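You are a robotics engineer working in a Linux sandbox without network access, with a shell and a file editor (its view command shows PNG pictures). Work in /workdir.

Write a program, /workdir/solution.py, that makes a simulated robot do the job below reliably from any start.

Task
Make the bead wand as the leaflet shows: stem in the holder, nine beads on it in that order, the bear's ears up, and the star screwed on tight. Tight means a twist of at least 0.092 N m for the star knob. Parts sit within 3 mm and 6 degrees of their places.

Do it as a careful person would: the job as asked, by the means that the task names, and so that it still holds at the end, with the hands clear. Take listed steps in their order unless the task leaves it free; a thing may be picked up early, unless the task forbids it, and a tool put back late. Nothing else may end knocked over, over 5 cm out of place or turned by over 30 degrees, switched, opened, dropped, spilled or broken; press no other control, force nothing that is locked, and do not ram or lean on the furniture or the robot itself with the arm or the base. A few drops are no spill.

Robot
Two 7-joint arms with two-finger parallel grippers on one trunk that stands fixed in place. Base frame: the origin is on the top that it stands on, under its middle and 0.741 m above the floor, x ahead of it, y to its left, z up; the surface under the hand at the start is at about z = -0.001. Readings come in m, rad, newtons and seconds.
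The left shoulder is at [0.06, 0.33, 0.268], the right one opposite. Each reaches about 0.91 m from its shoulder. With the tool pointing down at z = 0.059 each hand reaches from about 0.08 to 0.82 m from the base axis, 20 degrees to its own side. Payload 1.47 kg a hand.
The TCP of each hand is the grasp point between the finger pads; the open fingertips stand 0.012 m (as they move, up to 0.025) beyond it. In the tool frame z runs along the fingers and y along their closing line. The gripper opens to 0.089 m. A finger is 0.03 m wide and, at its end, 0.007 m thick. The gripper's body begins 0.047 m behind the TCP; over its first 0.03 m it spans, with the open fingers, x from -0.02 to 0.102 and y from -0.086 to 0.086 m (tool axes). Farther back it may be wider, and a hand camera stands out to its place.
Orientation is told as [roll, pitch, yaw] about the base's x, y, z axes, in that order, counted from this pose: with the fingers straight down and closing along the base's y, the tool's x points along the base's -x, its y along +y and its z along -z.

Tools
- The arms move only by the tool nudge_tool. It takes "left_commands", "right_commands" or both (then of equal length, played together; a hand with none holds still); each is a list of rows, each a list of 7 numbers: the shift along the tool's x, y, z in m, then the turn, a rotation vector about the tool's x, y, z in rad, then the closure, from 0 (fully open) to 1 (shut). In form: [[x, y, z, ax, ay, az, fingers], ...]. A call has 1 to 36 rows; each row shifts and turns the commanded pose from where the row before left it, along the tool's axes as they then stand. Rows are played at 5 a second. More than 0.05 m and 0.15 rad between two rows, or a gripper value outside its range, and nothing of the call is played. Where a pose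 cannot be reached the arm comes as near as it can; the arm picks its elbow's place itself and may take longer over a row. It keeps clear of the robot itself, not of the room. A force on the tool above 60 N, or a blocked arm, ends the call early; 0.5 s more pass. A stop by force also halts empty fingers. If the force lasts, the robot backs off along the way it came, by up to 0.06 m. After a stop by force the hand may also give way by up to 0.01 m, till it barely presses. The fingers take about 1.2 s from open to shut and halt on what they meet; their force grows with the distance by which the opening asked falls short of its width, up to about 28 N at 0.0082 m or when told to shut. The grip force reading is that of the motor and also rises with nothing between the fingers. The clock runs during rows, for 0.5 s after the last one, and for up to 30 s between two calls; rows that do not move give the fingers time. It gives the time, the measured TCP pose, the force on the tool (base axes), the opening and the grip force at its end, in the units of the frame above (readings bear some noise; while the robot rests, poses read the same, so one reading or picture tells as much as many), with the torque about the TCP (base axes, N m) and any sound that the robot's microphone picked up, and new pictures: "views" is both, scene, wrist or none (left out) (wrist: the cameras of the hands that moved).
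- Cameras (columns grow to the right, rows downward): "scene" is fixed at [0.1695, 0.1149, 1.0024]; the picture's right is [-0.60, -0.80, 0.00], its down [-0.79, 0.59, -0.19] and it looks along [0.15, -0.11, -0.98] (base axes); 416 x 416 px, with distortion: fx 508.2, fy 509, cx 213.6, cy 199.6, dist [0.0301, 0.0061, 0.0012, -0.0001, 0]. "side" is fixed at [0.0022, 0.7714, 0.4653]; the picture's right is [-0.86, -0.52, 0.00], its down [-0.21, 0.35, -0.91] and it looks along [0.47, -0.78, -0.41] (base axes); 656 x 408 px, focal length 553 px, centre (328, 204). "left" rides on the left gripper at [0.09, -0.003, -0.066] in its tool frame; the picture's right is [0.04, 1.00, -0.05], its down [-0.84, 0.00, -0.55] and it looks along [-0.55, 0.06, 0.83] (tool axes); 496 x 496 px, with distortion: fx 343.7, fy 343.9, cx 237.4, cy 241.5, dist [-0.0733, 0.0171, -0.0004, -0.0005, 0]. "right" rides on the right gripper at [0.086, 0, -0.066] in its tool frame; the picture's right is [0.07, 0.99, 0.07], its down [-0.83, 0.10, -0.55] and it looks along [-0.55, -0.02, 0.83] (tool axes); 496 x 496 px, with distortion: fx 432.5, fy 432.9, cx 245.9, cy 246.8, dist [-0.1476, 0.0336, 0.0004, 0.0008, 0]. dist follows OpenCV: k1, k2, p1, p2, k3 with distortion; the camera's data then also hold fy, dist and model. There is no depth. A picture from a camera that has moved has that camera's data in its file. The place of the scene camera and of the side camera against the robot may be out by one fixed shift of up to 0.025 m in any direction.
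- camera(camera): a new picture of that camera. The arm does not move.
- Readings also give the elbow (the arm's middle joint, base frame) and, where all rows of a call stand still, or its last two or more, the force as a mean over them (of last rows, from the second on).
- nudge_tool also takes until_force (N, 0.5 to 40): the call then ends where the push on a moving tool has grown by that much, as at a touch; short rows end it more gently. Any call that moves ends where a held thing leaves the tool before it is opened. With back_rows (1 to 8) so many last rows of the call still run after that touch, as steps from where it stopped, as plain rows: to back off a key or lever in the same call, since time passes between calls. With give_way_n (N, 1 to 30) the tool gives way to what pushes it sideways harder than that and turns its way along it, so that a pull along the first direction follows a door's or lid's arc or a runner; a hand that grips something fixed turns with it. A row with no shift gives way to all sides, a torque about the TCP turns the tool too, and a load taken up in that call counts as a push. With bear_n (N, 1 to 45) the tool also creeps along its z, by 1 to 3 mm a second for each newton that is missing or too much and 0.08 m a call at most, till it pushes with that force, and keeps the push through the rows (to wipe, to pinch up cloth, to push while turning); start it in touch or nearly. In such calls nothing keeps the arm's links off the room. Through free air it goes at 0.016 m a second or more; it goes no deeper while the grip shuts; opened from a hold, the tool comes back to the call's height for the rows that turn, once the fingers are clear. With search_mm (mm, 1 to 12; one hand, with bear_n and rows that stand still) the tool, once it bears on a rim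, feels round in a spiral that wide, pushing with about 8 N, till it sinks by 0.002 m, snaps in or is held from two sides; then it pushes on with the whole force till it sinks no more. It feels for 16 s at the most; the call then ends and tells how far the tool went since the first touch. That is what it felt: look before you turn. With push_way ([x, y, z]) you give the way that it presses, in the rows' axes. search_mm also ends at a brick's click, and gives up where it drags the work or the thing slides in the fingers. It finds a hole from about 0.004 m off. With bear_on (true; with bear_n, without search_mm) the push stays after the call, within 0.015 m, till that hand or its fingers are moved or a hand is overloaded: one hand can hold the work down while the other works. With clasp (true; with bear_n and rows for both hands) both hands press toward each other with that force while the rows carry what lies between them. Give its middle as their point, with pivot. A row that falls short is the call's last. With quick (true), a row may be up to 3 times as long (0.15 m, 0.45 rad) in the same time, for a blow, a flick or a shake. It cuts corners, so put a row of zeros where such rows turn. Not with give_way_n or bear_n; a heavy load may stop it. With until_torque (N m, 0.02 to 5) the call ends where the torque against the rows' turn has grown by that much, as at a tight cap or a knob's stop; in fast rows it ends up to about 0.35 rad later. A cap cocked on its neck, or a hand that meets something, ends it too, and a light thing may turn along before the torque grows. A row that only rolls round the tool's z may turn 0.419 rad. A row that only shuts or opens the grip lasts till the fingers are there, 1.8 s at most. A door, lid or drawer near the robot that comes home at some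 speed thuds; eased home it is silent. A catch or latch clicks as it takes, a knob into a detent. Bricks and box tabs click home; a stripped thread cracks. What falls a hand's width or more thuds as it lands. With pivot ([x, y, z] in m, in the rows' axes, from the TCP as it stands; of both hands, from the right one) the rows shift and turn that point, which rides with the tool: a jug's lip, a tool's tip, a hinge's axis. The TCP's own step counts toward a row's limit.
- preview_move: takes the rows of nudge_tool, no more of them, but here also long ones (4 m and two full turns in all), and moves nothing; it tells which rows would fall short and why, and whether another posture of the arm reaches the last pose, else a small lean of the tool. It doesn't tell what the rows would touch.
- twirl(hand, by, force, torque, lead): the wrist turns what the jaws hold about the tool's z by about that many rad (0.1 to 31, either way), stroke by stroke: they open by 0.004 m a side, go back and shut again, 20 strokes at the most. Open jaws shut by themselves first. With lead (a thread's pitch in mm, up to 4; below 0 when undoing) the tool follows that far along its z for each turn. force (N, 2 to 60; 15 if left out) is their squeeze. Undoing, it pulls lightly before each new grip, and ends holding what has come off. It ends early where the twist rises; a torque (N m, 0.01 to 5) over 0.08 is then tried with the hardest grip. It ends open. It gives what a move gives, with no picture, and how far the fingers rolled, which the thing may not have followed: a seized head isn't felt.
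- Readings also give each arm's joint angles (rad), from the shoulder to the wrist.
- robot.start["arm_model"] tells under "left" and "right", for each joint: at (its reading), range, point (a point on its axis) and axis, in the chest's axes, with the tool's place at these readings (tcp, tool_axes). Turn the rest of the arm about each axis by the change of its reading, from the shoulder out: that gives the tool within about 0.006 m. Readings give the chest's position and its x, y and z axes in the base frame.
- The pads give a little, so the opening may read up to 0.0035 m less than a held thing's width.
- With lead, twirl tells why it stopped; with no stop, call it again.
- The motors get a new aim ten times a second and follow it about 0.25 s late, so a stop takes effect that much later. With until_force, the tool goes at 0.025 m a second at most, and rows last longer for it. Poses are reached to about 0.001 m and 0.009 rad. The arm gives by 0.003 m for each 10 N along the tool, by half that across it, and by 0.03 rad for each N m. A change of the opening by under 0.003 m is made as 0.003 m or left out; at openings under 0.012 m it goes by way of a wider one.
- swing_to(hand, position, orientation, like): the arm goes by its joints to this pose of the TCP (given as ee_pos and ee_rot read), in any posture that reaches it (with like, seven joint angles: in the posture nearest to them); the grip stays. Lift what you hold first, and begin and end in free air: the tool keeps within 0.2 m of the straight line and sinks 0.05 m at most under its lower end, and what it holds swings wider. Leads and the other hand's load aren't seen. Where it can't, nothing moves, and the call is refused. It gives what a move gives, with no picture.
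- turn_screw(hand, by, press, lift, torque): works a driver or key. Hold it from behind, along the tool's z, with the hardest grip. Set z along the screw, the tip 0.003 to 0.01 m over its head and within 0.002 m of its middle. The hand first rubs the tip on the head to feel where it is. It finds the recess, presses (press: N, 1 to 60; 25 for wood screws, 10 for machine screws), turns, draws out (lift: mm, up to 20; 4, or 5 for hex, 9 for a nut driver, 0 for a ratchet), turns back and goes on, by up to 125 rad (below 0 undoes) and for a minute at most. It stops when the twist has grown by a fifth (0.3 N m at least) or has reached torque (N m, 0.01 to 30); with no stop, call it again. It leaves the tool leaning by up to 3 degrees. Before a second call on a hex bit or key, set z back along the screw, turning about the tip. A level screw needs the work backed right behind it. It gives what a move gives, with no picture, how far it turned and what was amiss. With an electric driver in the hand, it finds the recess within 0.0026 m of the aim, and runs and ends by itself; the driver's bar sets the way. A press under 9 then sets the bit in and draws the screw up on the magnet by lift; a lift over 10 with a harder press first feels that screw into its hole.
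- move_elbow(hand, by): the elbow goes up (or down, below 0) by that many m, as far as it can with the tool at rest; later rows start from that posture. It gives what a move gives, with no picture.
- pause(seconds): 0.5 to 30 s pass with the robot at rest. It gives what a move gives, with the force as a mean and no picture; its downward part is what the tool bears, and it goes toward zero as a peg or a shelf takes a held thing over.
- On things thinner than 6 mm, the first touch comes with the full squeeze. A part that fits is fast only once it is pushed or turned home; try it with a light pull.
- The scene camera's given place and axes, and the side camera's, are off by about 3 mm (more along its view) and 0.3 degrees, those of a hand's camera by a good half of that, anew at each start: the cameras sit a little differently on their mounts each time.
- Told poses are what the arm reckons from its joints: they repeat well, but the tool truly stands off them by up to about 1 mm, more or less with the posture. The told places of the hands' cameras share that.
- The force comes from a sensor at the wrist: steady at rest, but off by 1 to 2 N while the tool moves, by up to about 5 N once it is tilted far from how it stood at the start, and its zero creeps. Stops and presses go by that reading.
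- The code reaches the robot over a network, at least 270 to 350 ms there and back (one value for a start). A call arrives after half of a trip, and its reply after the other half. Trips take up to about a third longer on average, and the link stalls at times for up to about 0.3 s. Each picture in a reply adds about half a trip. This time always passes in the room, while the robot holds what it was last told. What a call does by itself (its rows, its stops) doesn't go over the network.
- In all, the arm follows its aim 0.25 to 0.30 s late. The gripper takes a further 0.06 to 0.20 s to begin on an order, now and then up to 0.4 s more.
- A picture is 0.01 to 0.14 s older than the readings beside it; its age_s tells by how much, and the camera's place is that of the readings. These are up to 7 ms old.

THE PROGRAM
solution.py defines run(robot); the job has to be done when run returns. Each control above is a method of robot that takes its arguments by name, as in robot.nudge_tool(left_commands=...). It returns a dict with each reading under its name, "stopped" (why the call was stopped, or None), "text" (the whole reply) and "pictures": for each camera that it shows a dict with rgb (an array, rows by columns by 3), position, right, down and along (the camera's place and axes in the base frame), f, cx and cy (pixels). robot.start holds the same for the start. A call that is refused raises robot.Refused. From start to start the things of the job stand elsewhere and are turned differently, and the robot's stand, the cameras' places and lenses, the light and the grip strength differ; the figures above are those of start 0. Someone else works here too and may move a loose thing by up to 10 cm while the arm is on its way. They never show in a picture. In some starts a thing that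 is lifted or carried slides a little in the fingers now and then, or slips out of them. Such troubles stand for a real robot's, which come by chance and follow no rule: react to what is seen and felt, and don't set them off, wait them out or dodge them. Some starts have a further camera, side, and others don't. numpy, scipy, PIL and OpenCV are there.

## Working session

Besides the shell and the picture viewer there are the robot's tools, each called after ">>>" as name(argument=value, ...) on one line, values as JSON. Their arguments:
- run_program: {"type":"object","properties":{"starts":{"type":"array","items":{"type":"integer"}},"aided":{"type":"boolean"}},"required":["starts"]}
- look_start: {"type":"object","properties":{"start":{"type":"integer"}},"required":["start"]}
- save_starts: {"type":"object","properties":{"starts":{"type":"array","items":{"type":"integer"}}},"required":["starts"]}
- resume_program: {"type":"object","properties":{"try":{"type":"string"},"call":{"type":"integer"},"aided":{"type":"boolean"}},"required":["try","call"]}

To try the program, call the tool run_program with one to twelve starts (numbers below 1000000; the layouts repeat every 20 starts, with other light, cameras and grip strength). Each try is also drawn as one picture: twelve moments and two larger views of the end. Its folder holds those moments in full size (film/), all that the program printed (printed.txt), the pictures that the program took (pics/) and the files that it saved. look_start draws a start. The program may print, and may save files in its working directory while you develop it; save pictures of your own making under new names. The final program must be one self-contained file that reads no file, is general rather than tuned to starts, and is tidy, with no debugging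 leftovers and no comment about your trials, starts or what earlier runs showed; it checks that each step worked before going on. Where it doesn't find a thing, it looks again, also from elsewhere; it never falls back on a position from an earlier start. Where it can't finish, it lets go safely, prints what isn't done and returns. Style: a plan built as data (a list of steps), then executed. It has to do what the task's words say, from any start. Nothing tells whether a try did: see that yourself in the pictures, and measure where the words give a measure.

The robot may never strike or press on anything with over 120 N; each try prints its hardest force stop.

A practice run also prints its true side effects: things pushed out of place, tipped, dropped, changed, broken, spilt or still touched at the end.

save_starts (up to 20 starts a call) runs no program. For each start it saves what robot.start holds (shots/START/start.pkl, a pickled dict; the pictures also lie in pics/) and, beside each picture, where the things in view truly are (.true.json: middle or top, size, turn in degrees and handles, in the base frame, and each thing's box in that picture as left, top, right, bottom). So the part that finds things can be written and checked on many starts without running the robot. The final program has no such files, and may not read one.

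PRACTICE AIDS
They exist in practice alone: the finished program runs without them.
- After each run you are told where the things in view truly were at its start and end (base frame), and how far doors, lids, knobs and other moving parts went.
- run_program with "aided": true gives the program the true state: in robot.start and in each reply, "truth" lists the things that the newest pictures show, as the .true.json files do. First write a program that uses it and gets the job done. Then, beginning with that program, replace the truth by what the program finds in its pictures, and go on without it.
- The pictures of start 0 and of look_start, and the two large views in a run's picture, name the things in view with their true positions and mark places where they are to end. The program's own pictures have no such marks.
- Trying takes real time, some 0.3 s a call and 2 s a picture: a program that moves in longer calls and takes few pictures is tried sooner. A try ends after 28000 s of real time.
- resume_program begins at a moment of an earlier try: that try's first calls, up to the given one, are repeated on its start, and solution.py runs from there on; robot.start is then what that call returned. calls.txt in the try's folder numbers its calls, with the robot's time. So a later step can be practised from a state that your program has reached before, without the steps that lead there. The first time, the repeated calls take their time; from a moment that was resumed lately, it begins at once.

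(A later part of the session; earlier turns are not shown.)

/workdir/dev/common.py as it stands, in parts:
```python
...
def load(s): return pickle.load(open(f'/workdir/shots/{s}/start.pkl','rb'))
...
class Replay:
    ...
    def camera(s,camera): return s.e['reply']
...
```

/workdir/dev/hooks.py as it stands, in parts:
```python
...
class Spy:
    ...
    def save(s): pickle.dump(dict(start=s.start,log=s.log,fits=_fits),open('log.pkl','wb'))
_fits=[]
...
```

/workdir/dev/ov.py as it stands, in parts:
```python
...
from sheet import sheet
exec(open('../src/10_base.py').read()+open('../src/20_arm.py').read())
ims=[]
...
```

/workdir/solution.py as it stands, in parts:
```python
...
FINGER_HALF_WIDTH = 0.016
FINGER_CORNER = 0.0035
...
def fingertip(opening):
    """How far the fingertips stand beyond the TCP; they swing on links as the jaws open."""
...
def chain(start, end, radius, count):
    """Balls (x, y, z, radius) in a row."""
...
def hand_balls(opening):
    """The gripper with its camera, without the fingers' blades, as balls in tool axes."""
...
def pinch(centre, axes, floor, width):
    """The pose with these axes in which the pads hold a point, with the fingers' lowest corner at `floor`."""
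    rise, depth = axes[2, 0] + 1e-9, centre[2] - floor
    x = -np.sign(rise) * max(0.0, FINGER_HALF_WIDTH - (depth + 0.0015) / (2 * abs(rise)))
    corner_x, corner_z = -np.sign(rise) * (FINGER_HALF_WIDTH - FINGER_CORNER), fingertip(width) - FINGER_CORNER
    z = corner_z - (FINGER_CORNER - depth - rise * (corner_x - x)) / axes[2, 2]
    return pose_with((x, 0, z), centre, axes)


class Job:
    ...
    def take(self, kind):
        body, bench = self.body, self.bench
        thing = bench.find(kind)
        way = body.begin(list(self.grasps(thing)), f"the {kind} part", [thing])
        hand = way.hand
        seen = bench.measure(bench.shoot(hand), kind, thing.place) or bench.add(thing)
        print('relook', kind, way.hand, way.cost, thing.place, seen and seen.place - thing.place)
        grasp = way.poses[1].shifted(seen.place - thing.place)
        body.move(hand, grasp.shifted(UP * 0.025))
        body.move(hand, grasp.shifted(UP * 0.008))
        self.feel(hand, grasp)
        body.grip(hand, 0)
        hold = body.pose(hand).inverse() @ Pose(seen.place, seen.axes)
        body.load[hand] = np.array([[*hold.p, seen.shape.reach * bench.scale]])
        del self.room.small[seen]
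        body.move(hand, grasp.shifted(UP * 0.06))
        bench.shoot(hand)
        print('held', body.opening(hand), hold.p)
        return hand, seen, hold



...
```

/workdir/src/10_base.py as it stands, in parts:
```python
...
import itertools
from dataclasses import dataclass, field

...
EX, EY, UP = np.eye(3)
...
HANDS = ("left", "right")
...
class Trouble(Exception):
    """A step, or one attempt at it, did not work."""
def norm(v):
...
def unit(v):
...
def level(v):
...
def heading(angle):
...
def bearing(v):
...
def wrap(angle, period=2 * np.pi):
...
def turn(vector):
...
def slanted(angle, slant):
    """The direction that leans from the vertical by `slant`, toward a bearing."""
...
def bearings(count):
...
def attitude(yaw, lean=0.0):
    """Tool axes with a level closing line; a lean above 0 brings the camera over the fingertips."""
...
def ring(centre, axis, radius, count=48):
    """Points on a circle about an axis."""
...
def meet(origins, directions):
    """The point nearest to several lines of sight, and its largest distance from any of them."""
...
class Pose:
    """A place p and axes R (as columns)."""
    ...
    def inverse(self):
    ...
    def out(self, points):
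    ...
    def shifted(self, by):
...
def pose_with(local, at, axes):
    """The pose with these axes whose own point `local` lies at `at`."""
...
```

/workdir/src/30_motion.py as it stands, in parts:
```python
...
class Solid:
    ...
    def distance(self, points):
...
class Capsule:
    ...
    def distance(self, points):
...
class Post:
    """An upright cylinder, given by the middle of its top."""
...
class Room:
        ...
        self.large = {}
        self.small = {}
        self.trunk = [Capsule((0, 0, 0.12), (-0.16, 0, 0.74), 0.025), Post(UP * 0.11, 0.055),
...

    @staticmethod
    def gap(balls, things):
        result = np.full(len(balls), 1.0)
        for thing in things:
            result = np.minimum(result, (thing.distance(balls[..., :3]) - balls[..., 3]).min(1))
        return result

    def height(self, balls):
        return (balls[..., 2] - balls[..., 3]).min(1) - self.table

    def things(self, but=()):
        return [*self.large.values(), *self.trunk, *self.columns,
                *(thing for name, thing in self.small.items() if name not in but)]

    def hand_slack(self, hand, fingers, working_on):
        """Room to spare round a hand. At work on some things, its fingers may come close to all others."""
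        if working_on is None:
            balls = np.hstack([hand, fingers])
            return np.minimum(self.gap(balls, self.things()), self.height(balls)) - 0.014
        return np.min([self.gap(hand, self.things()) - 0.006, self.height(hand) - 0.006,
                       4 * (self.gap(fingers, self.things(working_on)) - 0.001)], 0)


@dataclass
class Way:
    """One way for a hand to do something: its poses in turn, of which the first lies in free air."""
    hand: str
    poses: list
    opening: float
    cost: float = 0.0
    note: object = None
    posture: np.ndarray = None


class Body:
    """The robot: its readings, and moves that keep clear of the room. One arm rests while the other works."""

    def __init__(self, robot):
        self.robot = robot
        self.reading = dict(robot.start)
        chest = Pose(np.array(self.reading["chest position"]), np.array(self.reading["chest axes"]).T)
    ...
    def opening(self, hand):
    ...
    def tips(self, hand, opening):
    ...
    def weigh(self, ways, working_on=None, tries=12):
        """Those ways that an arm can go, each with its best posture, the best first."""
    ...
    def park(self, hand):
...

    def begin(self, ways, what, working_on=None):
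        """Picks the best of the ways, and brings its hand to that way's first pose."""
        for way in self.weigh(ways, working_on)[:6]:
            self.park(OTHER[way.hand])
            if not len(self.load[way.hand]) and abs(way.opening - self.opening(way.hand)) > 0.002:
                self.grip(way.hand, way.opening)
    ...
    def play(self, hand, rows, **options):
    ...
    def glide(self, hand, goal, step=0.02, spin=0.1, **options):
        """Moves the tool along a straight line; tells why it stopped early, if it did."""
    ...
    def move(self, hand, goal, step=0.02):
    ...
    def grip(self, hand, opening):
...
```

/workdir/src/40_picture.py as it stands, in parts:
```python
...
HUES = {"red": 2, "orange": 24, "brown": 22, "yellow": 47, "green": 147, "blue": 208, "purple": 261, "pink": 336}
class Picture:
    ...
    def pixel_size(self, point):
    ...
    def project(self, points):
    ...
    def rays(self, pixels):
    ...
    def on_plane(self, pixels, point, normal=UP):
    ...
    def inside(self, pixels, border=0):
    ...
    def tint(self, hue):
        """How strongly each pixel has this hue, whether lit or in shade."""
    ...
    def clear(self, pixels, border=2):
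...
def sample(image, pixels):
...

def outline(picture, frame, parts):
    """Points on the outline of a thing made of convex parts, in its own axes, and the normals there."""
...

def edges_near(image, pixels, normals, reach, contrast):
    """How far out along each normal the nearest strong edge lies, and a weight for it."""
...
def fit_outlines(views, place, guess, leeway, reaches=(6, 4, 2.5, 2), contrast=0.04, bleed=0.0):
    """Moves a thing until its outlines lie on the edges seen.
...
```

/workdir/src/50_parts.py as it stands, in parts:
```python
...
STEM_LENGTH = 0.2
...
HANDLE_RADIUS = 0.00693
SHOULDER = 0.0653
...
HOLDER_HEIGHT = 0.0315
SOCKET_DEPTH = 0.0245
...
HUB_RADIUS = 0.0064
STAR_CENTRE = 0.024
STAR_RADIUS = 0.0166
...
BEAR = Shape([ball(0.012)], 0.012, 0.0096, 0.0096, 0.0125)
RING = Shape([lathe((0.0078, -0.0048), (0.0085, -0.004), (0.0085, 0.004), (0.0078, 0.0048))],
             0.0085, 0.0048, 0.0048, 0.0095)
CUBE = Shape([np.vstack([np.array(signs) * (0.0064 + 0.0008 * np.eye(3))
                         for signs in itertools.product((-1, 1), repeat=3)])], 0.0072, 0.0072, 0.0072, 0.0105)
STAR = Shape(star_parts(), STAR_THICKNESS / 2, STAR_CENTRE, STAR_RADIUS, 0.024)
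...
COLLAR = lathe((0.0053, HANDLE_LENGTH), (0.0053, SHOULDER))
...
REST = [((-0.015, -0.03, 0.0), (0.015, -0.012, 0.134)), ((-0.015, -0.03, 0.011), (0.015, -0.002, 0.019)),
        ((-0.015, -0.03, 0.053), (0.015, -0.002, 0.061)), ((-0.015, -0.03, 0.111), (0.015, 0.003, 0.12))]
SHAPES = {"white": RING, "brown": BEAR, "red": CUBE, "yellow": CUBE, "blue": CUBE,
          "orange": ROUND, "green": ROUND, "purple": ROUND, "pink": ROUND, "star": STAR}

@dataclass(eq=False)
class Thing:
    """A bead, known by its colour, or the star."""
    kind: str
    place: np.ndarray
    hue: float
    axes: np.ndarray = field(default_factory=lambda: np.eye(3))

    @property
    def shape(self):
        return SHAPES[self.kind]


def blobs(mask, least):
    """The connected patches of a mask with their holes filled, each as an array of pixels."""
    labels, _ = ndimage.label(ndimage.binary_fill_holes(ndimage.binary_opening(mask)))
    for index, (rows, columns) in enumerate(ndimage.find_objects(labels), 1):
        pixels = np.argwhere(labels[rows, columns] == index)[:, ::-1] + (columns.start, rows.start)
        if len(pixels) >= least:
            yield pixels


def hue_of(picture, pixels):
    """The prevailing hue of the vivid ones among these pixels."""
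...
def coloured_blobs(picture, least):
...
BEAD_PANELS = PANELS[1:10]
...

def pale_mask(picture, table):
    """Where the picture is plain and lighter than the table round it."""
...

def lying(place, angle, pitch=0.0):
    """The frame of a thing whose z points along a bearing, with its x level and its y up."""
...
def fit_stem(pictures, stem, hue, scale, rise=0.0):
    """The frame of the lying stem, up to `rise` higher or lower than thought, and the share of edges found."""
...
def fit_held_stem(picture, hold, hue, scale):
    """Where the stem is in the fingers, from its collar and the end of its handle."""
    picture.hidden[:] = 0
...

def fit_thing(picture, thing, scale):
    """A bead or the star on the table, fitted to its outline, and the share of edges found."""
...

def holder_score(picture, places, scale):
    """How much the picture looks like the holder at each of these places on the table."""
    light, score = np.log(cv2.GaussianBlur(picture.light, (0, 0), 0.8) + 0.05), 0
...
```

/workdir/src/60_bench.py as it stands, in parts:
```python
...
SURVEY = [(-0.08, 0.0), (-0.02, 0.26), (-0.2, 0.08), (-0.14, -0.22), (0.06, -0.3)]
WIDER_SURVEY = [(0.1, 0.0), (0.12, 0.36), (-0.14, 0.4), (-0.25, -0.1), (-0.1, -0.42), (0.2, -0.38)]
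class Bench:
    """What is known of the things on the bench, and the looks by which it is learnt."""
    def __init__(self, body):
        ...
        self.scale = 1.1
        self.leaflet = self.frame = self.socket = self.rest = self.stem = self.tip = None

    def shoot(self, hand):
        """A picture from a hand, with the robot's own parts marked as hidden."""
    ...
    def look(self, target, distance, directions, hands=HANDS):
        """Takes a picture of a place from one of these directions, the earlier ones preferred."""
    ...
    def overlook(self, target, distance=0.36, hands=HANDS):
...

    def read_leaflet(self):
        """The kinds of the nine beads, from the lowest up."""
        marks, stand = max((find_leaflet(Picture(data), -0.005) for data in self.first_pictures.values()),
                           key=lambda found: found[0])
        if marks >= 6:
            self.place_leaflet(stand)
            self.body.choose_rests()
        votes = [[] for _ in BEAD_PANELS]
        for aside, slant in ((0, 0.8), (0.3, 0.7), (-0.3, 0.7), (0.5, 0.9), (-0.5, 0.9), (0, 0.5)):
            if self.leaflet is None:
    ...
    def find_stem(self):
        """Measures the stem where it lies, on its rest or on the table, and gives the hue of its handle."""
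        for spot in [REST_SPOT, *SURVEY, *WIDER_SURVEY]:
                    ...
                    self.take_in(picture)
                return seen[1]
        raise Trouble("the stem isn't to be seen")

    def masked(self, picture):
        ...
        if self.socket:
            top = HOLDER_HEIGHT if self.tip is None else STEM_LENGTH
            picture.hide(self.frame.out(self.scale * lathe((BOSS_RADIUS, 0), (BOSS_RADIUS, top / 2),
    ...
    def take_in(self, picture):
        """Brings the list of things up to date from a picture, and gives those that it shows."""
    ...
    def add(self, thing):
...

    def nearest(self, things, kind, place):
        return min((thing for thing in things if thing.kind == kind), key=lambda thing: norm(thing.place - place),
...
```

View /workdir/out/s.png

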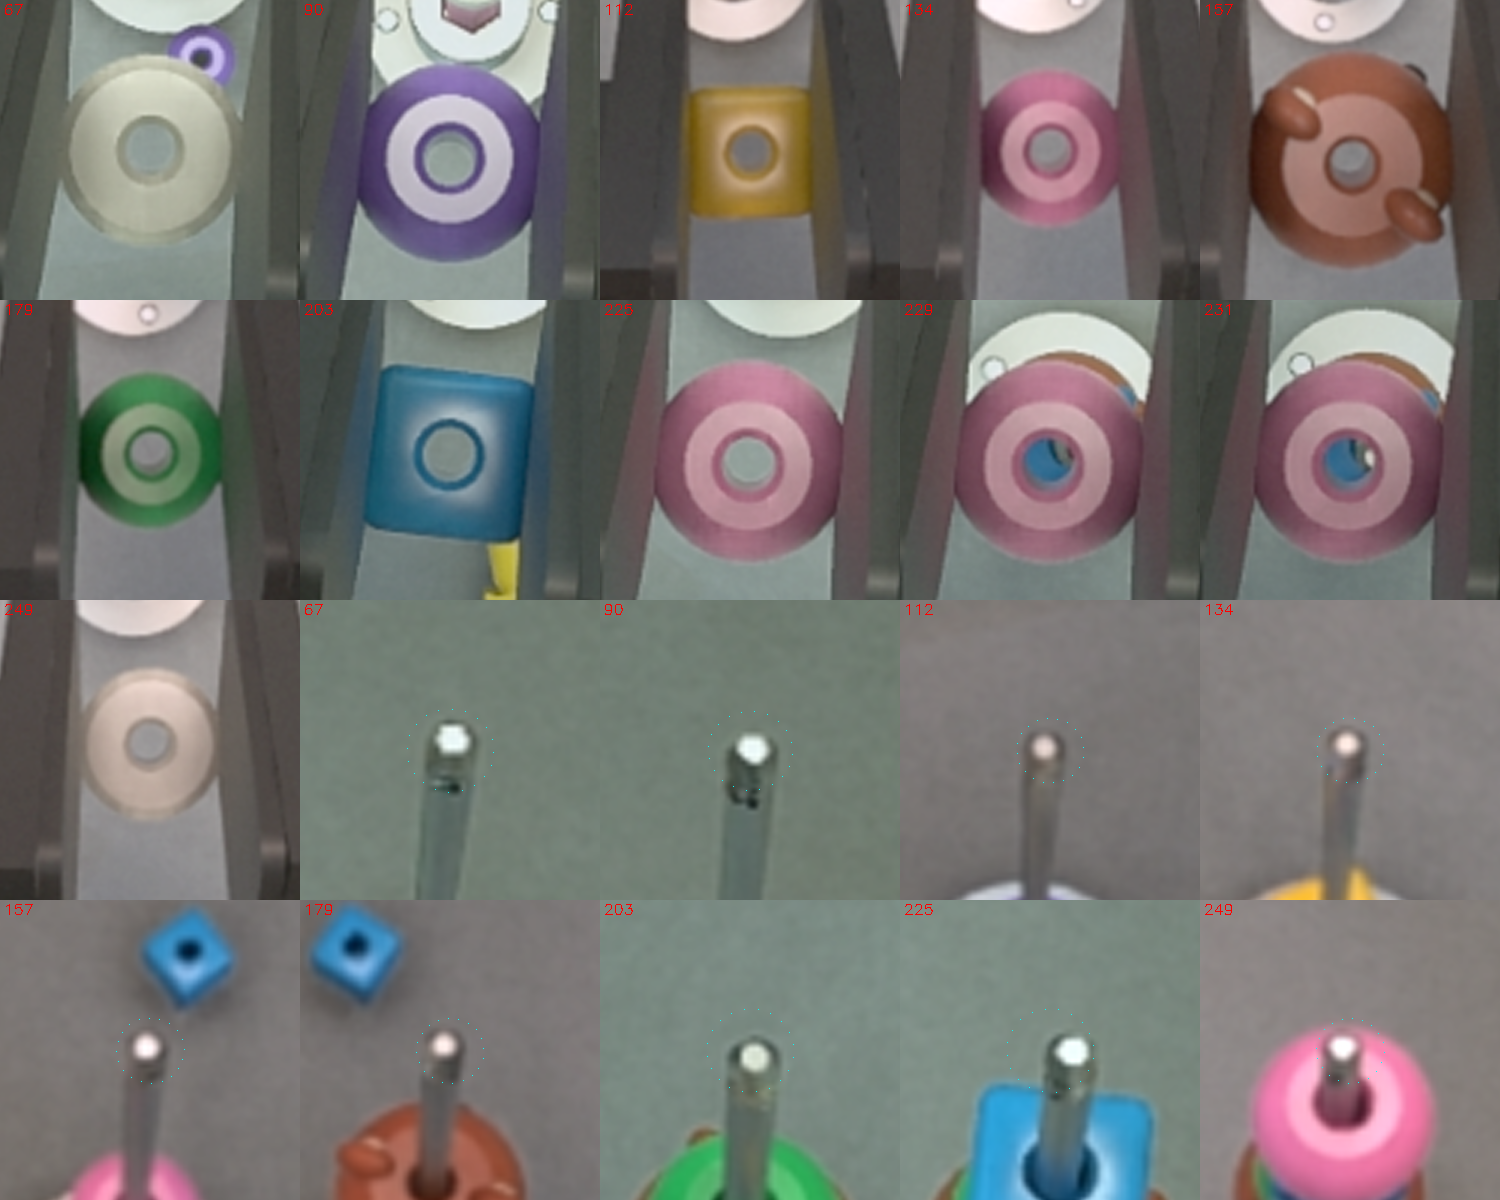

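```bash
cd /workdir && python - <<'EOF'
p='src/50_parts.py';s=open(p).read()
a=s.index('def pale_mask');b=s.index('def lying')
s=s[:a]+'''def pale_blobs(picture, table):
    """The plain patches that are lighter than the table round them and end at a sharp edge."""
    span = int(0.035 * picture.focal[0] / (picture.camera.p[2] - table)) * 2 + 1
    light = cv2.GaussianBlur(picture.light, (0, 0), 1.0)
    around = cv2.medianBlur(np.clip(light * 100, 0, 255).astype(np.uint8), int(np.clip(span, 15, 201))) / 100
    for pixels in blobs((light > 1.1 * around + 0.02) & (picture.saturation < 0.25), 40):
        if len(pixels) < 5000:
            rim, normals = along_edge(cv2.convexHull(pixels)[:, 0].astype(float))
            if np.percentile(sample(light, rim - 2 * normals) / sample(light, rim + 2.5 * normals), 25) > 1.12:
                yield "white", pixels


def along_edge(corners):
    """Evenly spaced points on a convex polygon, and the outward normals there."""
    side, share, normals = walk_round(corners)
    return corners[side] * (1 - share) + np.roll(corners, -1, 0)[side] * share, normals


def spot_things(picture, table, scale):
    """The beads and the star that a picture shows whole on the table."""
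    things = []
    for kind, pixels in sorted([*coloured_blobs(picture, 40), *pale_blobs(picture, table)], key=lambda b: -len(b[1])):
        ray = picture.rays(pixels.mean(0))
        if ray[2] > -0.5 or not picture.inside(pixels, 1).all() or picture.clear(pixels).mean() < 0.99:
            continue
        place = picture.on_plane(pixels.mean(0), UP * (table + 0.008))
        facing = picture.on_plane(cv2.convexHull(pixels)[:, 0], place, ray) - place
        facing = np.float32(facing @ ring(0, ray, 1, 4)[:2].T * 1000 / scale)
        width, span = 2 * np.sqrt(cv2.contourArea(facing) / np.pi), 2 * cv2.minEnclosingCircle(facing)[1]
        solid = len(pixels) / max(cv2.contourArea(cv2.convexHull(pixels)), 1)
        hue = hue_of(picture, pixels)
        if kind in ("pink", "red"):
            strength = np.median(picture.saturation[pixels[:, 1], pixels[:, 0]])
            kind = "red" if (strength - 0.56) / 0.1 + wrap(hue - 350, 360) / 8 > 0 else "pink"
        if kind in ("red", "orange") and width > 21:
            kind = "brown"
        if kind == "yellow" and span > 28.5:
            kind = "star"
        least, most = {"star": (19, 45), "brown": (21, 29), "white": (11, 22)}.get(kind, (13, 22))
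        slim, full = (1.8, 0.6) if kind == "star" else (1.55, 0.85)
        if (least < width < most and span < slim * width and solid > full
                and all(norm(level(place - other.place)) > 0.01 for other in things)):
            height = scale * (HUB_RADIUS if kind == "star" else SHAPES[kind].foot)
            things.append(Thing(kind, Pose(picture.on_plane(pixels.mean(0), UP * (table + height)), np.eye(3)), hue))
    return things


'''+s[b:]
a=s.index('def fit_thing');b=s.index('def holder_score')
s=s[:a]+'''def stances(shape):
    """The ways of resting on the table that differ in outline: axes, and the height of the middle."""
    turns = {CUBE: bearings(12)[:3], STAR: bearings(12)[:6]}.get(shape, [0.0])
    result = [(turn(UP * angle), shape.foot) for angle in turns]
    if shape is STAR:
        result += [(lying(0, angle, -0.05).R, 0.0056) for angle in bearings(15)]
    if shape is RING:
        result += [(lying(0, angle).R, shape.half_width) for angle in bearings(12)[:6]]
    return result


def fit_thing(picture, thing, table, scale, options):
    """A thing on the table in that stance which fits its outline best, and the share of edges found."""
    image = np.log(picture.colour + 0.3) if thing.kind == "white" else picture.tint(thing.hue)
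    parts = [part * scale for part in thing.shape.parts]
    best = (thing, 0.0)
    for axes, height in options:
        def place(values):
            return Pose(np.r_[values[:2], table + height * scale], turn(UP * values[2]) @ axes)

        bulk = axes @ np.mean([part.mean(0) for part in parts], 0)
        start = picture.on_plane(picture.project(thing.place), UP * (table + height * scale) + bulk) - bulk
        values, found = fit_outlines([(picture, image, parts)], place, [*start[:2], 0], [0.01, 0.01, 2], bleed=0.6)
        if found > best[1] + 0.02:
            best = (Thing(thing.kind, place(values), thing.hue), found)
    return best


def hole_contrast(picture, thing, axis, scale):
    """How clearly the picture shows the dark mouth of a hole that runs through a bead along this axis."""
    facing = axis @ unit(picture.camera.p - thing.place)
    if abs(facing) < 0.4:
        return 0.0
    mouth = thing.place + np.sign(facing) * axis * thing.shape.foot * scale
    inner, outer = (sample(picture.value, picture.project(ring(mouth, axis, radius * scale, 10)))
                    for radius in (0.001, 0.0044))
    return max(0.0, 1 - inner.mean() / np.percentile(outer, 20))


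def fit_held_bead(picture, thing, hold, scale):
    """Where a bead is in the fingers, from its outline and the rim of its hole."""
    image, shape = np.sqrt(picture.colour), thing.shape
    views = [(picture, image, [shape.parts[0] * scale])]
    values, found = fit_outlines(views, lambda shift: picture.tool @ hold.shifted(shift), np.zeros(3),
                                 [0.002, 0.0003, 0.002], (12, 8, 5, 3, 2), 0.02, bleed=1)
    return hold.shifted(values), found


def spot_tip(picture, near):
    """The line of sight to the glinting end of the rod, or None."""
    size = 0.0008 / picture.pixel_size(near)
    pale = np.log(picture.colour.min(2) + 0.2)
    offsets = np.array(list(itertools.product(np.linspace(-6, 6, 61), repeat=2))) * size
    pixels = picture.project(near) + offsets[norm(offsets) <= 6 * size]
    pixels = pixels[picture.clear(pixels, 8)]
    if not len(pixels):
        return None
    pale = cv2.GaussianBlur(pale, (0, 0), 0.5 * size)
    around = sample(pale, pixels[:, None] + 2.1 * size * heading(bearings(12))[:, :2])
    glint = sample(pale, pixels) - around.mean(1) - 0.5 * around.std(1)
    return picture.rays(pixels[glint.argmax()]) if glint.max() > 0.12 else None


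def shows_colour(picture, kind, centre, radius):
    """Whether the picture has a bead's colour all over that disc."""
    toward = unit(picture.camera.p - centre)
    pixels = picture.project(np.vstack([ring(centre, toward, share * radius, 24) for share in (0.35, 0.55, 0.7, 0.8)]))
    coloured = picture.saturation > 0.22
    if kind == "white":
        return sample(coloured.astype(np.uint8), pixels).mean() < 0.2
    return sample((coloured & (np.abs(wrap(picture.hue - HUES[kind], 360)) < 24)).astype(np.uint8), pixels).mean() > 0.45


'''+s[b:]
a=s.index('@dataclass(eq=False)\nclass Thing');b=s.index('def blobs')
s=s[:a]+'''@dataclass(eq=False)
class Thing:
    """A bead, known by its colour, or the star, or the stem; its z runs up the finished wand."""
    kind: str
    frame: Pose
    hue: float

    @property
    def shape(self):
        return SHAPES[self.kind]

    @property
    def place(self):
        return self.frame.p

    @property
    def axis(self):
        return self.frame.R[:, 2]


'''+s[b:]
open(p,'w').write(s)

p='src/10_base.py';s=open(p).read();s=s.replace("import dataclass, field","import dataclass");open(p,'w').write(s)

p='src/40_picture.py';s=open(p).read()
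a=s.index('def outline(');b=s.index('def edges_near')
s=s[:a]+'''def walk_round(corners):
    """Even steps round a convex polygon: the side of each, how far along it, and the outward normal."""
    sides = np.roll(corners, -1, 0) - corners
    run = np.r_[0, np.cumsum(norm(sides) + 1e-6)]
    marks = np.linspace(0, run[-1], int(np.clip(run[-1] / 2, 12, 200)), endpoint=False)
    side = np.searchsorted(run, marks, "right") - 1
    return side, ((marks - run[side]) / np.diff(run)[side])[:, None], unit(sides[side][:, ::-1] * (1, -1))


def outline(picture, frame, parts):
    """Points on the outline of a thing made of convex parts, in its own axes, and the normals there."""
    spots = [picture.project(frame.out(part)).astype(np.float32) for part in parts]
    hulls = [cv2.convexHull(pixels, returnPoints=False)[:, 0] for pixels in spots]
    points, normals = [], []
    for index, (part, pixels, hull) in enumerate(zip(parts, spots, hulls)):
        side, share, outward = walk_round(pixels[hull].astype(float))
        on = part[hull[side]] * (1 - share) + part[np.roll(hull, -1)[side]] * share
        seen = picture.project(frame.out(on))
        kept = picture.clear(seen)
        for other in set(range(len(parts))) - {index}:
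            kept &= [cv2.pointPolygonTest(spots[other][hulls[other]], tuple(at), True) < -0.5 for at in seen]
        points.append(on[kept])
        normals.append(outward[kept])
    return np.vstack(points), np.vstack(normals)


'''+s[b:]
open(p,'w').write(s)

p='src/30_motion.py';s=open(p).read()
s=s.replace('''    def begin(self, ways, what, working_on=None):
        """Picks the best of the ways, and brings its hand to that way's first pose."""
        for way in self.weigh(ways, working_on)[:6]:
''','''    def begin(self, ways, what, working_on=None, suits=None):
        """Picks the best of the ways that suit, and brings its hand to that way's first pose."""
        for way in itertools.islice(filter(suits, self.weigh(ways, working_on)), 6):
''')
open(p,'w').write(s)

p='src/60_bench.py';s=open(p).read()
a=s.index("    def nearest")
s=s[:a]+'''    @staticmethod
    def nearest(things, kind, place):
        return min((thing for thing in things if thing.kind == kind), key=lambda thing: norm(thing.place - place),
                   default=None)

    def find(self, kind):
        """Looks for a thing of this kind: where one was last seen, round there, then all over the bench."""
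        places = [self.frame.out((*spot, 0)) for spot in (*SURVEY, *WIDER_SURVEY)]
        for _ in range(30):
            known = self.nearest(self.things, kind, self.frame.p)
            try:
                if known:
                    del self.room.small[known]
                    places.insert(0, known.place)
                    thing = self.examine(kind, known.place)
                    if thing:
                        return thing
                elif places:
                    self.take_in(self.overlook(places.pop(0)))
            except Trouble:
                continue
        raise Trouble(f"no {kind} part is to be seen")

    def examine(self, kind, near):
        """Looks closely at a thing of this kind near a place, to tell just how it lies; None if there is none."""
        picture = self.overlook(near, 0.21)
        rough = self.nearest(self.take_in(picture), kind, near)
        if rough is None or norm(level(rough.place - near)) > 0.04:
            return None
        del self.room.small[rough]
        thing, found = fit_thing(picture, rough, self.room.table, self.scale, stances(rough.shape))
        if found < 0.5:
            return None
        return self.add(thing)

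    def confirm(self, picture, thing):
        """The thing as this picture shows it, if it still lies as it did."""
        stance = (thing.frame.R, (thing.place[2] - self.room.table) / self.scale)
        seen, found = fit_thing(picture, thing, self.room.table, self.scale, [stance])
        turned = thing.shape in (CUBE, STAR) and seen.frame.R[:, 0] @ thing.frame.R[:, 0] < 0.98
        if found < 0.55 or norm(seen.place - thing.place) > 0.005 or turned:
            raise Trouble(f"the {thing.kind} part is no longer where it was")
        return seen if thing.shape in (CUBE, STAR) else Thing(thing.kind, Pose(seen.place, thing.frame.R), thing.hue)

    def measure_tip(self, pictures):
        """The rod's tip as these pictures from one hand show it."""
        sights = [(picture.camera.p, spot_tip(picture, self.tip)) for picture in pictures]
        sights = [sight for sight in sights if sight[1] is not None]
        if len(sights) > 1:
            point, miss = meet(*zip(*sights))
            if miss < 0.0005 and abs(point[2] - self.tip[2]) < 0.007:
                self.tips.append(point)
        if not sights:
            return self.tip
        origin, ray = sights[-1]
        return origin + ray * (self.tip[2] - origin[2]) / ray[2]

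    @property
    def tip(self):
        return np.median(self.tips, 0)

    def look_at_wand(self, target, slant=0.7):
        return self.look(target, 0.2, [slanted(angle, slant) for angle in self.body.chance.permutation(bearings(8))])

    def stem_stands(self):
        """Whether the stem stands in the holder, right down."""
        foot = self.socket.shifted(-UP * SOCKET_DEPTH * self.scale)
        self.room.small["rod"] = Post(foot.p + UP * (STEM_LENGTH + SOCKET_DEPTH) * self.scale, 0.008)
        picture = self.look_at_wand(foot.p + UP * 0.05)
        if not shows_colour(picture, "pink", foot.p + UP * 0.04 * self.scale, HANDLE_RADIUS):
            del self.room.small["rod"]
            return False
        place, found = fit_outlines([(picture, picture.tint(48), [COLLAR * self.scale])], lambda p: Pose(p, foot.R),
                                    foot.p, [0.001, 0.001, 0.01], (10, 6, 3, 2), bleed=1)
        if found < 0.5 or norm(place - foot.p) > 0.006:
            return False
        self.tips = [foot.p + UP * STEM_LENGTH * self.scale]
        self.room.small["rod"] = Post(self.tip, 0.005)
        self.stack_up(foot.p + UP * SHOULDER * self.scale, HANDLE_RADIUS)
        return True

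    def stack_up(self, top, radius):
        below = self.room.small.get("stack", Post(top, 0.0))
        self.room.small["stack"] = Post(top, max(radius * self.scale, below.radius))

    @property
    def stack_top(self):
        return self.room.small["stack"].top

    def bead_sits(self, kind):
        """Whether a bead of this kind now lies on top of the stack."""
        shape = SHAPES[kind]
        half = UP * shape.foot * self.scale
        picture = self.look_at_wand(self.stack_top + half, 0.5)
        if not shows_colour(picture, kind, self.stack_top + half, shape.half_width * self.scale):
            return False
        self.stack_up(self.stack_top + 2 * half, shape.reach)
        return True


'''
s=s.replace("self.rest = self.stem = self.tip = None\n","self.rest = self.stem = None\n        self.tips = []\n")
s=s.replace("HOLDER_HEIGHT if self.tip is None else STEM_LENGTH","STEM_LENGTH if self.tips else HOLDER_HEIGHT")
s=s.replace('''        """Measures the stem where it lies, on its rest or on the table, and gives the hue of its handle."""''','''        """The stem where it lies, on its rest or on the table."""''')
s=s.replace("                return seen[1]\n",'                return Thing("stem", stem, seen[1])\n')
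open(p,'w').write(s)
EOF
cat > src/70_job.py <<'EOF'
# ------------------------------------------------------------------------------------------------
# The work
# ------------------------------------------------------------------------------------------------

BEAD_LEAN = 0.8          # the camera looks down the bead's hole, and the rod has most room
LEANS = (0.8, 0.9, 0.65, 0.45, 0.2, -0.2, -0.44, -0.58)
DETOUR = 20.0            # cost of a grasp after which the thing has to be put down again
STAR_ARMS = np.array([0, 0, 0.31 * STAR_RADIUS])
STAR_WIDTH = 1.9 * STAR_RADIUS
WAND = ("holder", "stack", "rod")


def pinch(centre, axes, floor, width):
    """The pose with these axes in which the pads hold a point, with the fingers' lowest corner at `floor`."""
    rise, depth = axes[2, 0] + 1e-9, centre[2] - floor
    x = -np.sign(rise) * max(0.0, FINGER_HALF_WIDTH - (depth + 0.0015) / (2 * abs(rise)))
    corner_x, corner_z = -np.sign(rise) * (FINGER_HALF_WIDTH - FINGER_CORNER), fingertip(width) - FINGER_CORNER
    z = corner_z - (FINGER_CORNER - depth - rise * (corner_x - x)) / axes[2, 2]
    return pose_with((x, 0, z), centre, axes)


def upright_lean(axis):
    """The lean of the tool at which a direction, given in the tool's axes, points up."""
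    return np.arctan2(axis[0], -axis[2])


@dataclass
class Held:
    """A thing in a hand: its frame in the tool's axes, its width there, and the way it was taken by."""
    hand: str
    thing: Thing
    hold: Pose
    width: float
    way: Way


class Job:
    """The steps of the job. Each leaves the hands in free air, whether it works or not."""

    def __init__(self, robot):
        self.body = Body(robot)
        self.bench = Bench(self.body)
        self.room = self.body.room
        self.order = []
        self.held = None
        self.table_felt = self.tight = False

    # Handling of any part

    def feel(self, hand, goal, force=3.0, step=0.0015):
        """Moves gently toward a pose, and tells how far above it the hand ended."""
        self.body.glide(hand, goal, step, until_force=force)
        return self.body.pose(hand).p[2] - goal.p[2]

    def close_on(self, way, thing, width, balls):
        """Shuts the fingers on a thing of about this width, whose bulk is given by balls in its own axes."""
        body, hand = self.body, way.hand
        body.grip(hand, 0)
        if abs(body.opening(hand) - width) > 0.004:
            body.grip(hand, way.opening)
            raise Trouble(f"the fingers didn't close on the {thing.kind} part")
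        hold = body.pose(hand).inverse() @ thing.frame
        self.held = Held(hand, thing, Pose(hold.p * (1, 0, 1), hold.R), body.opening(hand), way)
        body.load[hand] = np.column_stack([hold.out(balls[:, :3]), balls[:, 3]])

    def check_grip(self):
        if self.body.opening(self.held.hand) < self.held.width - 0.004:
            raise Trouble(f"the {self.held.thing.kind} part has slipped out of the fingers")

    def release(self):
        held, self.held = self.held, None
        self.body.load[held.hand] = np.zeros((0, 4))
        self.body.grip(held.hand, held.way.opening)

    def set_down(self, way):
        """Lowers the held thing from the way's first pose till it rests, and lets go of it."""
        free, down = way.poses[0], way.poses[-1]
        try:
            self.body.move(way.hand, down.shifted(UP * 0.025))
            self.feel(way.hand, down.shifted(-UP * 0.003), 2.0, 0.0012)
            self.release()
            self.body.move(way.hand, down.shifted(UP * 0.025))
        finally:
            self.body.glide(way.hand, free)

    def let_go(self):
        """Puts what is still in the fingers back where it came from, or else on whatever is below."""
        held, body = self.held, self.body
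        if held is None:
            return
        if body.opening(held.hand) < 0.003:
            self.bench.last_seen = body.pose(held.hand).p
            return self.release()
        try:
            self.set_down(body.begin([Way(held.hand, held.way.poses, held.width)], "put it back", REST))
        except Trouble:
            if self.held:
                here = body.aim[held.hand]
                self.feel(held.hand, here.shifted(UP * (self.room.table - here.p[2])), 2.0, 0.002)
                self.release()
                body.glide(held.hand, here)
        self.bench.last_seen = held.thing.place

    def grasps(self, thing):
        """The ways to take a bead or the star as it lies, each with the width that is gripped."""
        shape, scale, floor = thing.shape, self.bench.scale, self.room.table + 0.0012
        centre, width, leans = thing.place, 2 * shape.half_width * scale, LEANS
        if abs(thing.axis[2]) < 0.95:
            yaws = bearing(thing.axis) + bearings(2)
            if shape is STAR:
                centre, width = thing.frame.out(STAR_ARMS * scale), STAR_WIDTH * scale
        else:
            yaws = bearing(thing.frame.R[:, 0]) + bearings({CUBE: 4, STAR: 2}.get(shape, 16))
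            if shape is STAR:
                floor, leans = centre[2] - 0.008, [0.0]
        ways = []
        for hand, yaw, lean in itertools.product(HANDS, yaws, leans):
            grasp = pinch(centre, attitude(yaw, lean), floor, width)
            later = upright_lean(thing.axis @ grasp.R)
            if shape is STAR:
                cost = DETOUR * (not -0.75 < later < 1.15)
            else:
                later = wrap(later - BEAD_LEAN, 2 * np.pi if shape is BEAR else np.pi)
                cost = 8 * abs(later) + DETOUR * (not -0.65 < later < 0.4)
            free = grasp.shifted(UP * 0.055 + heading(yaw) * 0.02 * (lean > 0.5))
            ways.append(Way(hand, [free, grasp.shifted(UP * 0.025), grasp], width + 0.012, cost, width))
        return ways

    def take(self, kind):
        body, bench = self.body, self.bench
        thing = bench.find(kind)
        way = body.begin(self.grasps(thing), f"the {kind} part", [thing])
        seen = bench.confirm(bench.shoot(way.hand), thing)
        grasp = seen.frame @ thing.frame.inverse() @ way.poses[-1]
        try:
            body.move(way.hand, grasp.shifted(UP * 0.025))
            if not self.table_felt:
                seen = self.feel_table(way.hand, grasp, seen)
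            elif self.feel(way.hand, grasp, 3.0, 0.002) > 0.003:
                raise Trouble(f"the fingers met something beside the {kind} part")
            self.close_on(way, seen, way.note, np.array([[0, 0, 0, seen.shape.reach * bench.scale]]))
            del self.room.small[thing]
        finally:
            body.glide(way.hand, grasp.shifted(UP * 0.025))
            body.glide(way.hand, way.poses[0])
        self.check_grip()
        return self.held

    def feel_table(self, hand, grasp, thing):
        """Lets the fingertips touch the table beside a thing, and corrects the height of both."""
        higher = self.feel(hand, grasp.shifted(-UP * 0.006), 2.5, 0.0012) - 0.006 + 0.0012
        if higher > 0.004:
            raise Trouble(f"the fingers met something beside the {thing.kind} part")
        self.table_felt = True
        self.room.table += higher
        return Thing(thing.kind, thing.frame.shifted(UP * higher), thing.hue)

    def free_places(self, near):
        grid = itertools.product(np.arange(-0.24, 0.2, 0.02), np.arange(-0.4, 0.41, 0.02), [0])
        places = self.bench.frame.out(list(grid))
        places[:, 2] = self.room.table
        room = self.room
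        small = np.min([thing.distance(places) for thing in room.things()], 0)
        tall = np.min([thing.distance(places) for thing in [*room.things(room.small), room.small["rod"]]], 0)
        merit = np.minimum(small, 0.08) + np.minimum(tall, 0.16) - 0.1 * norm(places - near)
        merit[(small < 0.04) | (places[:, 0] < 0.15)] = -np.inf
        for _ in range(5):
            if np.isfinite(merit.max()):
                best = places[merit.argmax()]
                yield best
                merit[norm(places - best) < 0.07] = -np.inf

    def turn_over(self, held):
        """Puts the held thing down at a free place, upright or as near to that as the hand can turn it."""
        shape, scale = held.thing.shape, self.bench.scale
        lean = upright_lean(held.hold.R[:, 2])
        if shape is not STAR:
            lean = 0.85 if shape is BEAR and held.thing.axis[2] < 0.95 else upright_lean(held.way.poses[0].R[2])
        elif held.way.cost > DETOUR:
            lean = upright_lean(held.way.poses[0].R[2])
        ways = []
        for (rank, place), yaw in itertools.product(enumerate(self.free_places(held.thing.place)), bearings(12)):
            axes = attitude(yaw, lean) @ held.hold.R
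            frame = Pose(place - UP * scale * (np.vstack(shape.parts) @ axes[2]).min(), axes)
            down = frame @ held.hold.inverse()
            ways.append(Way(held.hand, [down.shifted(UP * 0.05), down], held.width, 0.5 * rank,
                            Thing(held.thing.kind, frame, held.thing.hue)))

        def helps(way):
            return self.body.weigh([grasp for grasp in self.grasps(way.note) if grasp.cost < DETOUR + 3], [])

        way = self.body.begin(ways, "a free place", [], helps)
        self.set_down(way)
        self.bench.add(way.note)

    # The stem

    def take_stem(self):
        body, bench, scale = self.body, self.bench, self.bench.scale
        thing = bench.find_stem()
        at = thing.frame.out(UP * 0.043 * scale)
        at[2] = max(at[2] - 0.005, self.room.table + FINGER_CORNER + 0.001)
        corner = (FINGER_HALF_WIDTH - FINGER_CORNER, 0, fingertip(0.014) - FINGER_CORNER)
        ways = []
        for hand, lean in itertools.product(HANDS, (-0.44, -0.36, -0.28)):
            grasp = pose_with(corner, at, attitude(bearing(-thing.axis), lean))
            ways.append(Way(hand, [grasp.shifted(UP * 0.05), grasp], 0.03, 10 * (lean + 0.44)))
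        way = body.begin(ways, "the stem", REST)
        seen, found = fit_stem([bench.shoot(way.hand)], thing.frame, thing.hue, scale)
        if found < 0.55 or norm(seen.p - thing.place) > 0.008:
            raise Trouble("the stem is no longer where it was")
        seen = seen.shifted(thing.axis * (thing.axis @ (thing.place - seen.p)))
        grasp = seen @ thing.frame.inverse() @ way.poses[-1]
        try:
            body.move(way.hand, grasp.shifted(UP * 0.025))
            if self.feel(way.hand, grasp, 3.0, 0.002) > 0.004:
                raise Trouble("the fingers met something beside the stem")
            self.close_on(way, Thing("stem", seen, thing.hue), 1.9 * HANDLE_RADIUS * scale,
                          chain(0 * UP, UP * STEM_LENGTH * scale, 0.006, 20))
            bench.stem = None
        finally:
            body.glide(way.hand, grasp.shifted(UP * 0.07))
        return self.held

    def measure_held_stem(self):
        held, scale = self.held, self.bench.scale
        self.check_grip()
        along = unit(held.hold.R[:, 2] * (1, 0, 1))
        by_flats = self.body.opening(held.hand) < 1.83 * HANDLE_RADIUS * scale
        held.hold = Pose(held.hold.p, np.column_stack([EY, np.cross(along, EY), along]) @ turn(UP * by_flats * np.pi / 6))
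        hold, found = fit_held_stem(self.bench.shoot(held.hand), held.hold, held.thing.hue, scale)
        if found < 0.5:
            raise Trouble("the stem sits badly in the fingers")
        held.hold = hold

    def seat_stem(self):
        body, bench = self.body, self.bench
        held = self.take_stem()
        self.measure_held_stem()
        ways = []
        for angle in bearings(6):
            mouth = bench.socket @ Pose(np.zeros(3), turn(UP * angle))
            pose = mouth @ held.hold.inverse()
            poses = [pose.shifted(UP * 0.03), pose.shifted(-UP * 0.014), pose.shifted(-0.06 * pose.R[:, 2])]
            ways.append(Way(held.hand, poses, held.width, note=mouth))
        way = body.begin(ways, "the holder", WAND)
        try:
            self.insert_stem(way.note)
        except Trouble:
            body.glide(held.hand, way.poses[0])
            raise
        self.release()
        try:
            body.move(held.hand, body.aim[held.hand].shifted(UP * 0.012))
            body.grip(held.hand, 0)
            self.feel(held.hand, body.aim[held.hand].shifted(-UP * 0.014), 8.0, 0.001)
        finally:
            body.grip(held.hand, 0.04)
            body.glide(held.hand, way.poses[-1])

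    def insert_stem(self, mouth):
        body, held = self.body, self.held
        for _ in range(3):
            self.measure_held_stem()
            now = (body.pose(held.hand) @ held.hold).R
            pose = mouth @ held.hold.inverse()
            deep = pose.shifted(-UP * 0.014)
            body.move(held.hand, pose.shifted(UP * 0.01))
            if self.feel(held.hand, deep, 4.0) > 0.003:
                self.check_grip()
                body.play(held.hand, [np.zeros(6)] * 2, bear_n=6, search_mm=4, push_way=(-pose.R[2]).tolist())
            off = body.pose(held.hand).p - deep.p
            if off[2] < 0.003 and norm(level(off)) < 0.007:
                return
            body.move(held.hand, body.aim[held.hand].shifted(UP * (0.04 - off[2])))
        raise Trouble("the stem doesn't go into the holder")

    # The beads

    def measure_held_bead(self, picture):
        held = self.held
        self.check_grip()
        hold, found = fit_held_bead(picture, held.thing, held.hold, self.bench.scale)
        if found > 0.5:
            held.hold = hold

    def travel_on_rod(self, held):
        """How far the hand can lower the bead: to just above the stack, or till the tip nears the gripper."""
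        depths = np.arange(0, self.bench.tip[2] - self.bench.stack_top[2] - 0.003, 0.001)
        tip = held.hold.out(UP * (depths[:, None] - held.thing.shape.foot * self.bench.scale))
        balls = hand_balls(held.width)
        free = (norm(tip[:, None] - balls[:, :3]) - balls[:, 3]).min(1) > 0.004
        return depths[np.cumprod(free).astype(bool)].max()

    def thread_bead(self, number):
        body, bench = self.body, self.bench
        held = self.take(self.order[number])
        if held.way.cost > DETOUR:
            self.turn_over(held)
            held = self.take(self.order[number])
        if held.thing.shape is not BEAR and abs(wrap(upright_lean(held.hold.R[:, 2]) - BEAD_LEAN)) > np.pi / 2:
            held.hold = held.hold @ Pose(np.zeros(3), turn(EX * np.pi))
        self.measure_held_bead(bench.shoot(held.hand))
        ways = []
        for yaw in bearings(16):
            pose = self.bead_at(bench.tip, yaw)
            back = -unit(level(pose.R[:, 0]))
            poses = [pose.shifted(0.07 * back + 0.025 * UP), pose.shifted(0.03 * back + 0.015 * UP),
                     pose.shifted(-UP * self.travel_on_rod(held))]
            ways.append(Way(held.hand, poses, held.width, note=yaw))
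        way = body.begin(ways, "the rod", WAND)
        for offset in [np.zeros(3)] * 2 + list(0.002 * heading(bearings(4))):
            pictures = []
            for pose in way.poses[:2]:
                body.move(held.hand, pose)
                pictures.append(bench.shoot(held.hand))
            self.measure_held_bead(pictures[-1])
            if self.lower_bead(self.bead_at(bench.measure_tip(pictures) + offset, way.note)):
                return
        raise Trouble(f"the {held.thing.kind} bead doesn't go on the rod")

    def bead_at(self, tip, yaw):
        """The tool's pose when the held bead stands upright on the rod's tip."""
        return Pose(tip + UP * self.held.thing.shape.foot * self.bench.scale, turn(UP * yaw)) @ self.held.hold.inverse()

    def lower_bead(self, entry):
        """Takes the bead down the rod and lets go of it; False if the tip doesn't enter the hole."""
        body, hand, travel = self.body, self.held.hand, self.travel_on_rod(self.held)
        first = min(travel, 0.018)
        try:
            body.move(hand, entry.shifted(UP * 0.01))
            if self.feel(hand, entry.shifted(-UP * first), 2.5) > first - 0.011:
                return False
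            if travel > first + 0.003:
                self.feel(hand, entry.shifted(-UP * travel), 4.0, 0.004)
            self.release()
            return True
        finally:
            body.glide(hand, entry.shifted(UP * 0.02))

    # The star

    def screw_star(self):
        body, bench = self.body, self.bench
        for _ in range(4):
            held = self.take("star")
            if held.thing.axis[2] > 0.95:
                break
            self.turn_over(held)
        else:
            raise Trouble("the star doesn't stand up")
        return held


EOF
cat > src/80_plan.py <<'EOF'
# ------------------------------------------------------------------------------------------------
# The plan
# ------------------------------------------------------------------------------------------------

@dataclass
class Step:
    """Something to do, and a look that tells whether it is done; a step with none checks itself."""
    name: str
    action: object
    check: object = None
    arguments: tuple = ()
    attempts: int = 6


def make_plan(job):
    return [Step("read the leaflet", job.read_leaflet, attempts=2),
            Step("find the holder", job.bench.find_holder, attempts=3),
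            Step("look over the bench", job.bench.survey),
            Step("put the stem in the holder", job.seat_stem, job.bench.stem_stands),
            *(Step(f"thread bead {number + 1}", job.thread_bead, job.bead_sits, (number,))
              for number in range(len(BEAD_PANELS))),
            Step("screw the star on tight", job.screw_star, job.star_sits),
            Step("take the hands away", job.clear_hands)]


def attempt(name, action, *arguments):
    """Runs an action, and tells whether it went through."""
    try:
        return action(*arguments) is not False
    except Trouble as trouble:
        print(f"{name}: {trouble}")
        return False


def carry_out(job, step):
    for _ in range(step.attempts):
        done = attempt(step.name, step.action, *step.arguments)
        attempt("letting go", job.let_go)
        if attempt(step.name, step.check, *step.arguments) if step.check else done:
            return True
    return False


def run(robot):
    job = Job(robot)
    plan = make_plan(job)
    for index, step in enumerate(plan):
        if not carry_out(job, step):
            attempt("taking the hands away", job.clear_hands)
            print("Not done: " + "; ".join(rest.name for rest in plan[index:]))
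            return
    print("The bead wand is finished.")
EOF
python - <<'EOF'
p='/workdir/src/70_job.py';s=open(p).read()
s=s.replace('''    # Handling of any part
''','''    def read_leaflet(self):
        self.order = self.bench.read_leaflet()

    def clear_hands(self):
        for hand in HANDS:
            self.body.park(hand)

    # Handling of any part
''')
s=s.replace('''    # The star
''','''    def bead_sits(self, number):
        return self.bench.bead_sits(self.order[number])

    # The star
''')
s=s.replace("            now = (body.pose(held.hand) @ held.hold).R\n","")
s=s.rstrip('\n')+'''

    def star_sits(self):
        return True


'''
open(p,'w').write(s)
EOF
cat > dev/main.py <<'EOF'
_run=run;_carry=carry_out;_spy=None;_job=None;_notes=[]
def note(*a): _notes.append(f'[{_spy.n}] '+' '.join(str(x) for x in a))
def carry_out(job,step):
    global _job
    _job=job;_spy.tag=step.name;r=_carry(job,step);note('STEP',step.name,r,_spy.last.get('time'));return r
def trace(cls,name,fmt):
    f=getattr(cls,name)
    def g(self,*a,**k):
        old=_spy.tag;_spy.tag=name
        try: r=f(self,*a,**k)
        finally: _spy.tag=old
        if fmt: note(name,fmt(self,a,r))
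        return r
    setattr(cls,name,g)
def mm(v): return np.round(np.asarray(v)*1e3,1).tolist()
def true_near(p,word=''):
    T=[t for t in _spy.truth if word in t['name']]
    return min(T,key=lambda t:norm(t['centre']-p)) if T else None
def held_txt(J,a,r):
    h=J.held;F=J.body.pose(h.hand)@h.hold;c=F.out(UP*.1*J.bench.scale) if h.thing.kind=='stem' else F.p
    t=true_near(c,'stem' if h.thing.kind=='stem' else '')
    return f"{h.thing.kind} hold {mm(h.hold.p)} lean {np.degrees(upright_lean(h.hold.R[:,2])):.1f} found {_fits[-1]['found']:.2f} open {J.body.opening(h.hand)}"+(f" err {mm((c-t['centre'])@J.body.pose(h.hand).R)} tilt {np.degrees(np.arccos(np.clip(F.R[2,2],-1,1))):.0f} true {t['tilt']}" if t else '')
trace(Job,'measure_held_bead',held_txt);trace(Job,'measure_held_stem',held_txt)
trace(Job,'take',lambda J,a,r:f"{a[0]} {r.hand} cost {r.way.cost:.1f} at {mm(r.thing.place)} axis {r.thing.axis.round(2)} hold {mm(r.hold.p)} w {r.width} table {J.room.table:.4f}")
trace(Job,'lower_bead',lambda J,a,r:r);trace(Job,'turn_over',None);trace(Job,'insert_stem',None);trace(Job,'let_go',None)
trace(Bench,'measure_tip',lambda B,a,r:f"{mm(r-B.tips[0])} n {len(B.tips)} last {mm(B.tips[-1]-B.tips[0])}")
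trace(Bench,'find_holder',lambda B,a,r:f"{mm(B.socket.p)} scale {B.scale:.3f} table {B.room.table:.4f} found {_fits[-1]['found']:.2f}")
trace(Bench,'read_leaflet',lambda B,a,r:r);trace(Bench,'examine',lambda B,a,r:(a[0],r and mm(r.place)));trace(Bench,'bead_sits',lambda B,a,r:r)
trace(Bench,'stem_stands',lambda B,a,r:(r,mm(_fits[-1]['values']-_fits[-1]['guess']),round(_fits[-1]['found'],2)))
def run(robot):
    global _spy
    _spy=Spy(robot,verbose=False)
    try: _run(_spy)
    finally:
        for e in _spy.log:
            r=e['reply'];extra=[l for l in r['text'].split('\n') if not l.startswith(('left_','right_','chest','time','taken','left joints allow','right joints allow','stops so far','hardest'))]
            if extra: _notes.append(f"[{e['n']}]    ({e['tag']}) {e['name']} "+' | '.join(extra)[:220].replace('; the commanded pose now lies on the row\'s line, as far along as the tool got',''))
        _notes.sort(key=lambda l:int(l[1:l.index(']')]));open('notes.txt','w').write('\n'.join(_notes)+'\n');_spy.save()
EOF
cat > dev/ex8.py <<'EOF'
_ss=Job.screw_star
def show(b,h,names,tag):
    note(tag,b.pose(h).p,'open',b.opening(h),'F',b.reading[h+'_ft_force'],b.reading[h+'_wrist_torque'],[(t['name'][:6],t['centre'],t['yaw'],t['tilt']) for t in _spy.truth if any(n in t['name'] for n in names)])
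def ss(J):
    held=_ss(J);b=J.body;B=J.bench;h=held.hand;hold=held.hold;_spy.tag='screw';B.shoot(h)
    hub=hold.out(-UP*STAR_CENTRE*B.scale);ways=[]
    for yaw in bearings(16):
        P=pose_with(hub,B.tip,attitude(yaw));ways.append(Way(h,[P.shifted(UP*.03),P]+[P.turned(-UP*a,B.tip) for a in (.8,1.6,2.4,3.2)],.045))
    w=b.begin(ways,'tip',WAND);P=w.poses[1];note(w.posture,hub)
    b.move(h,P.shifted(UP*.008));B.shoot(h)
    J.feel(h,P.shifted(-UP*.012),3,.001);B.shoot(h);show(b,h,['star','stem'],'on tip');note(b.pose(h).p-P.p)
    for stroke in range(20):
        T=[]
        for i in range(4):
            b.play(h,[[0,0,0,0,0,np.pi/16]]*4,bear_n=3,until_torque=.1);T.append((b.reading[h+'_wrist_torque'][2],b.reading[h+'_ft_force'][2]))
            if b.reading['stopped']: break
        stop=b.reading['stopped'];B.shoot(h);show(b,h,['star','stem'],str(T))
        if stop: break
        b.grip(h,.046);b.play(h,[[0,0,0,0,0,-np.pi/8]]*8);b.grip(h,0)
    for i in range(16):
        b.play(h,[[0,0,0,0,0,.08]]);B.shoot(h);show(b,h,['star','stem'],'more %.3f'%b.reading[h+'_ee_rot'][2])
    J.release();b.move(h,b.aim[h].shifted(UP*.06))
Job.screw_star=ss
EOF
cat src/*.py dev/hooks.py dev/main.py dev/ex8.py > solution.py; python -c "import solution"
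```

```text
(no output)
```

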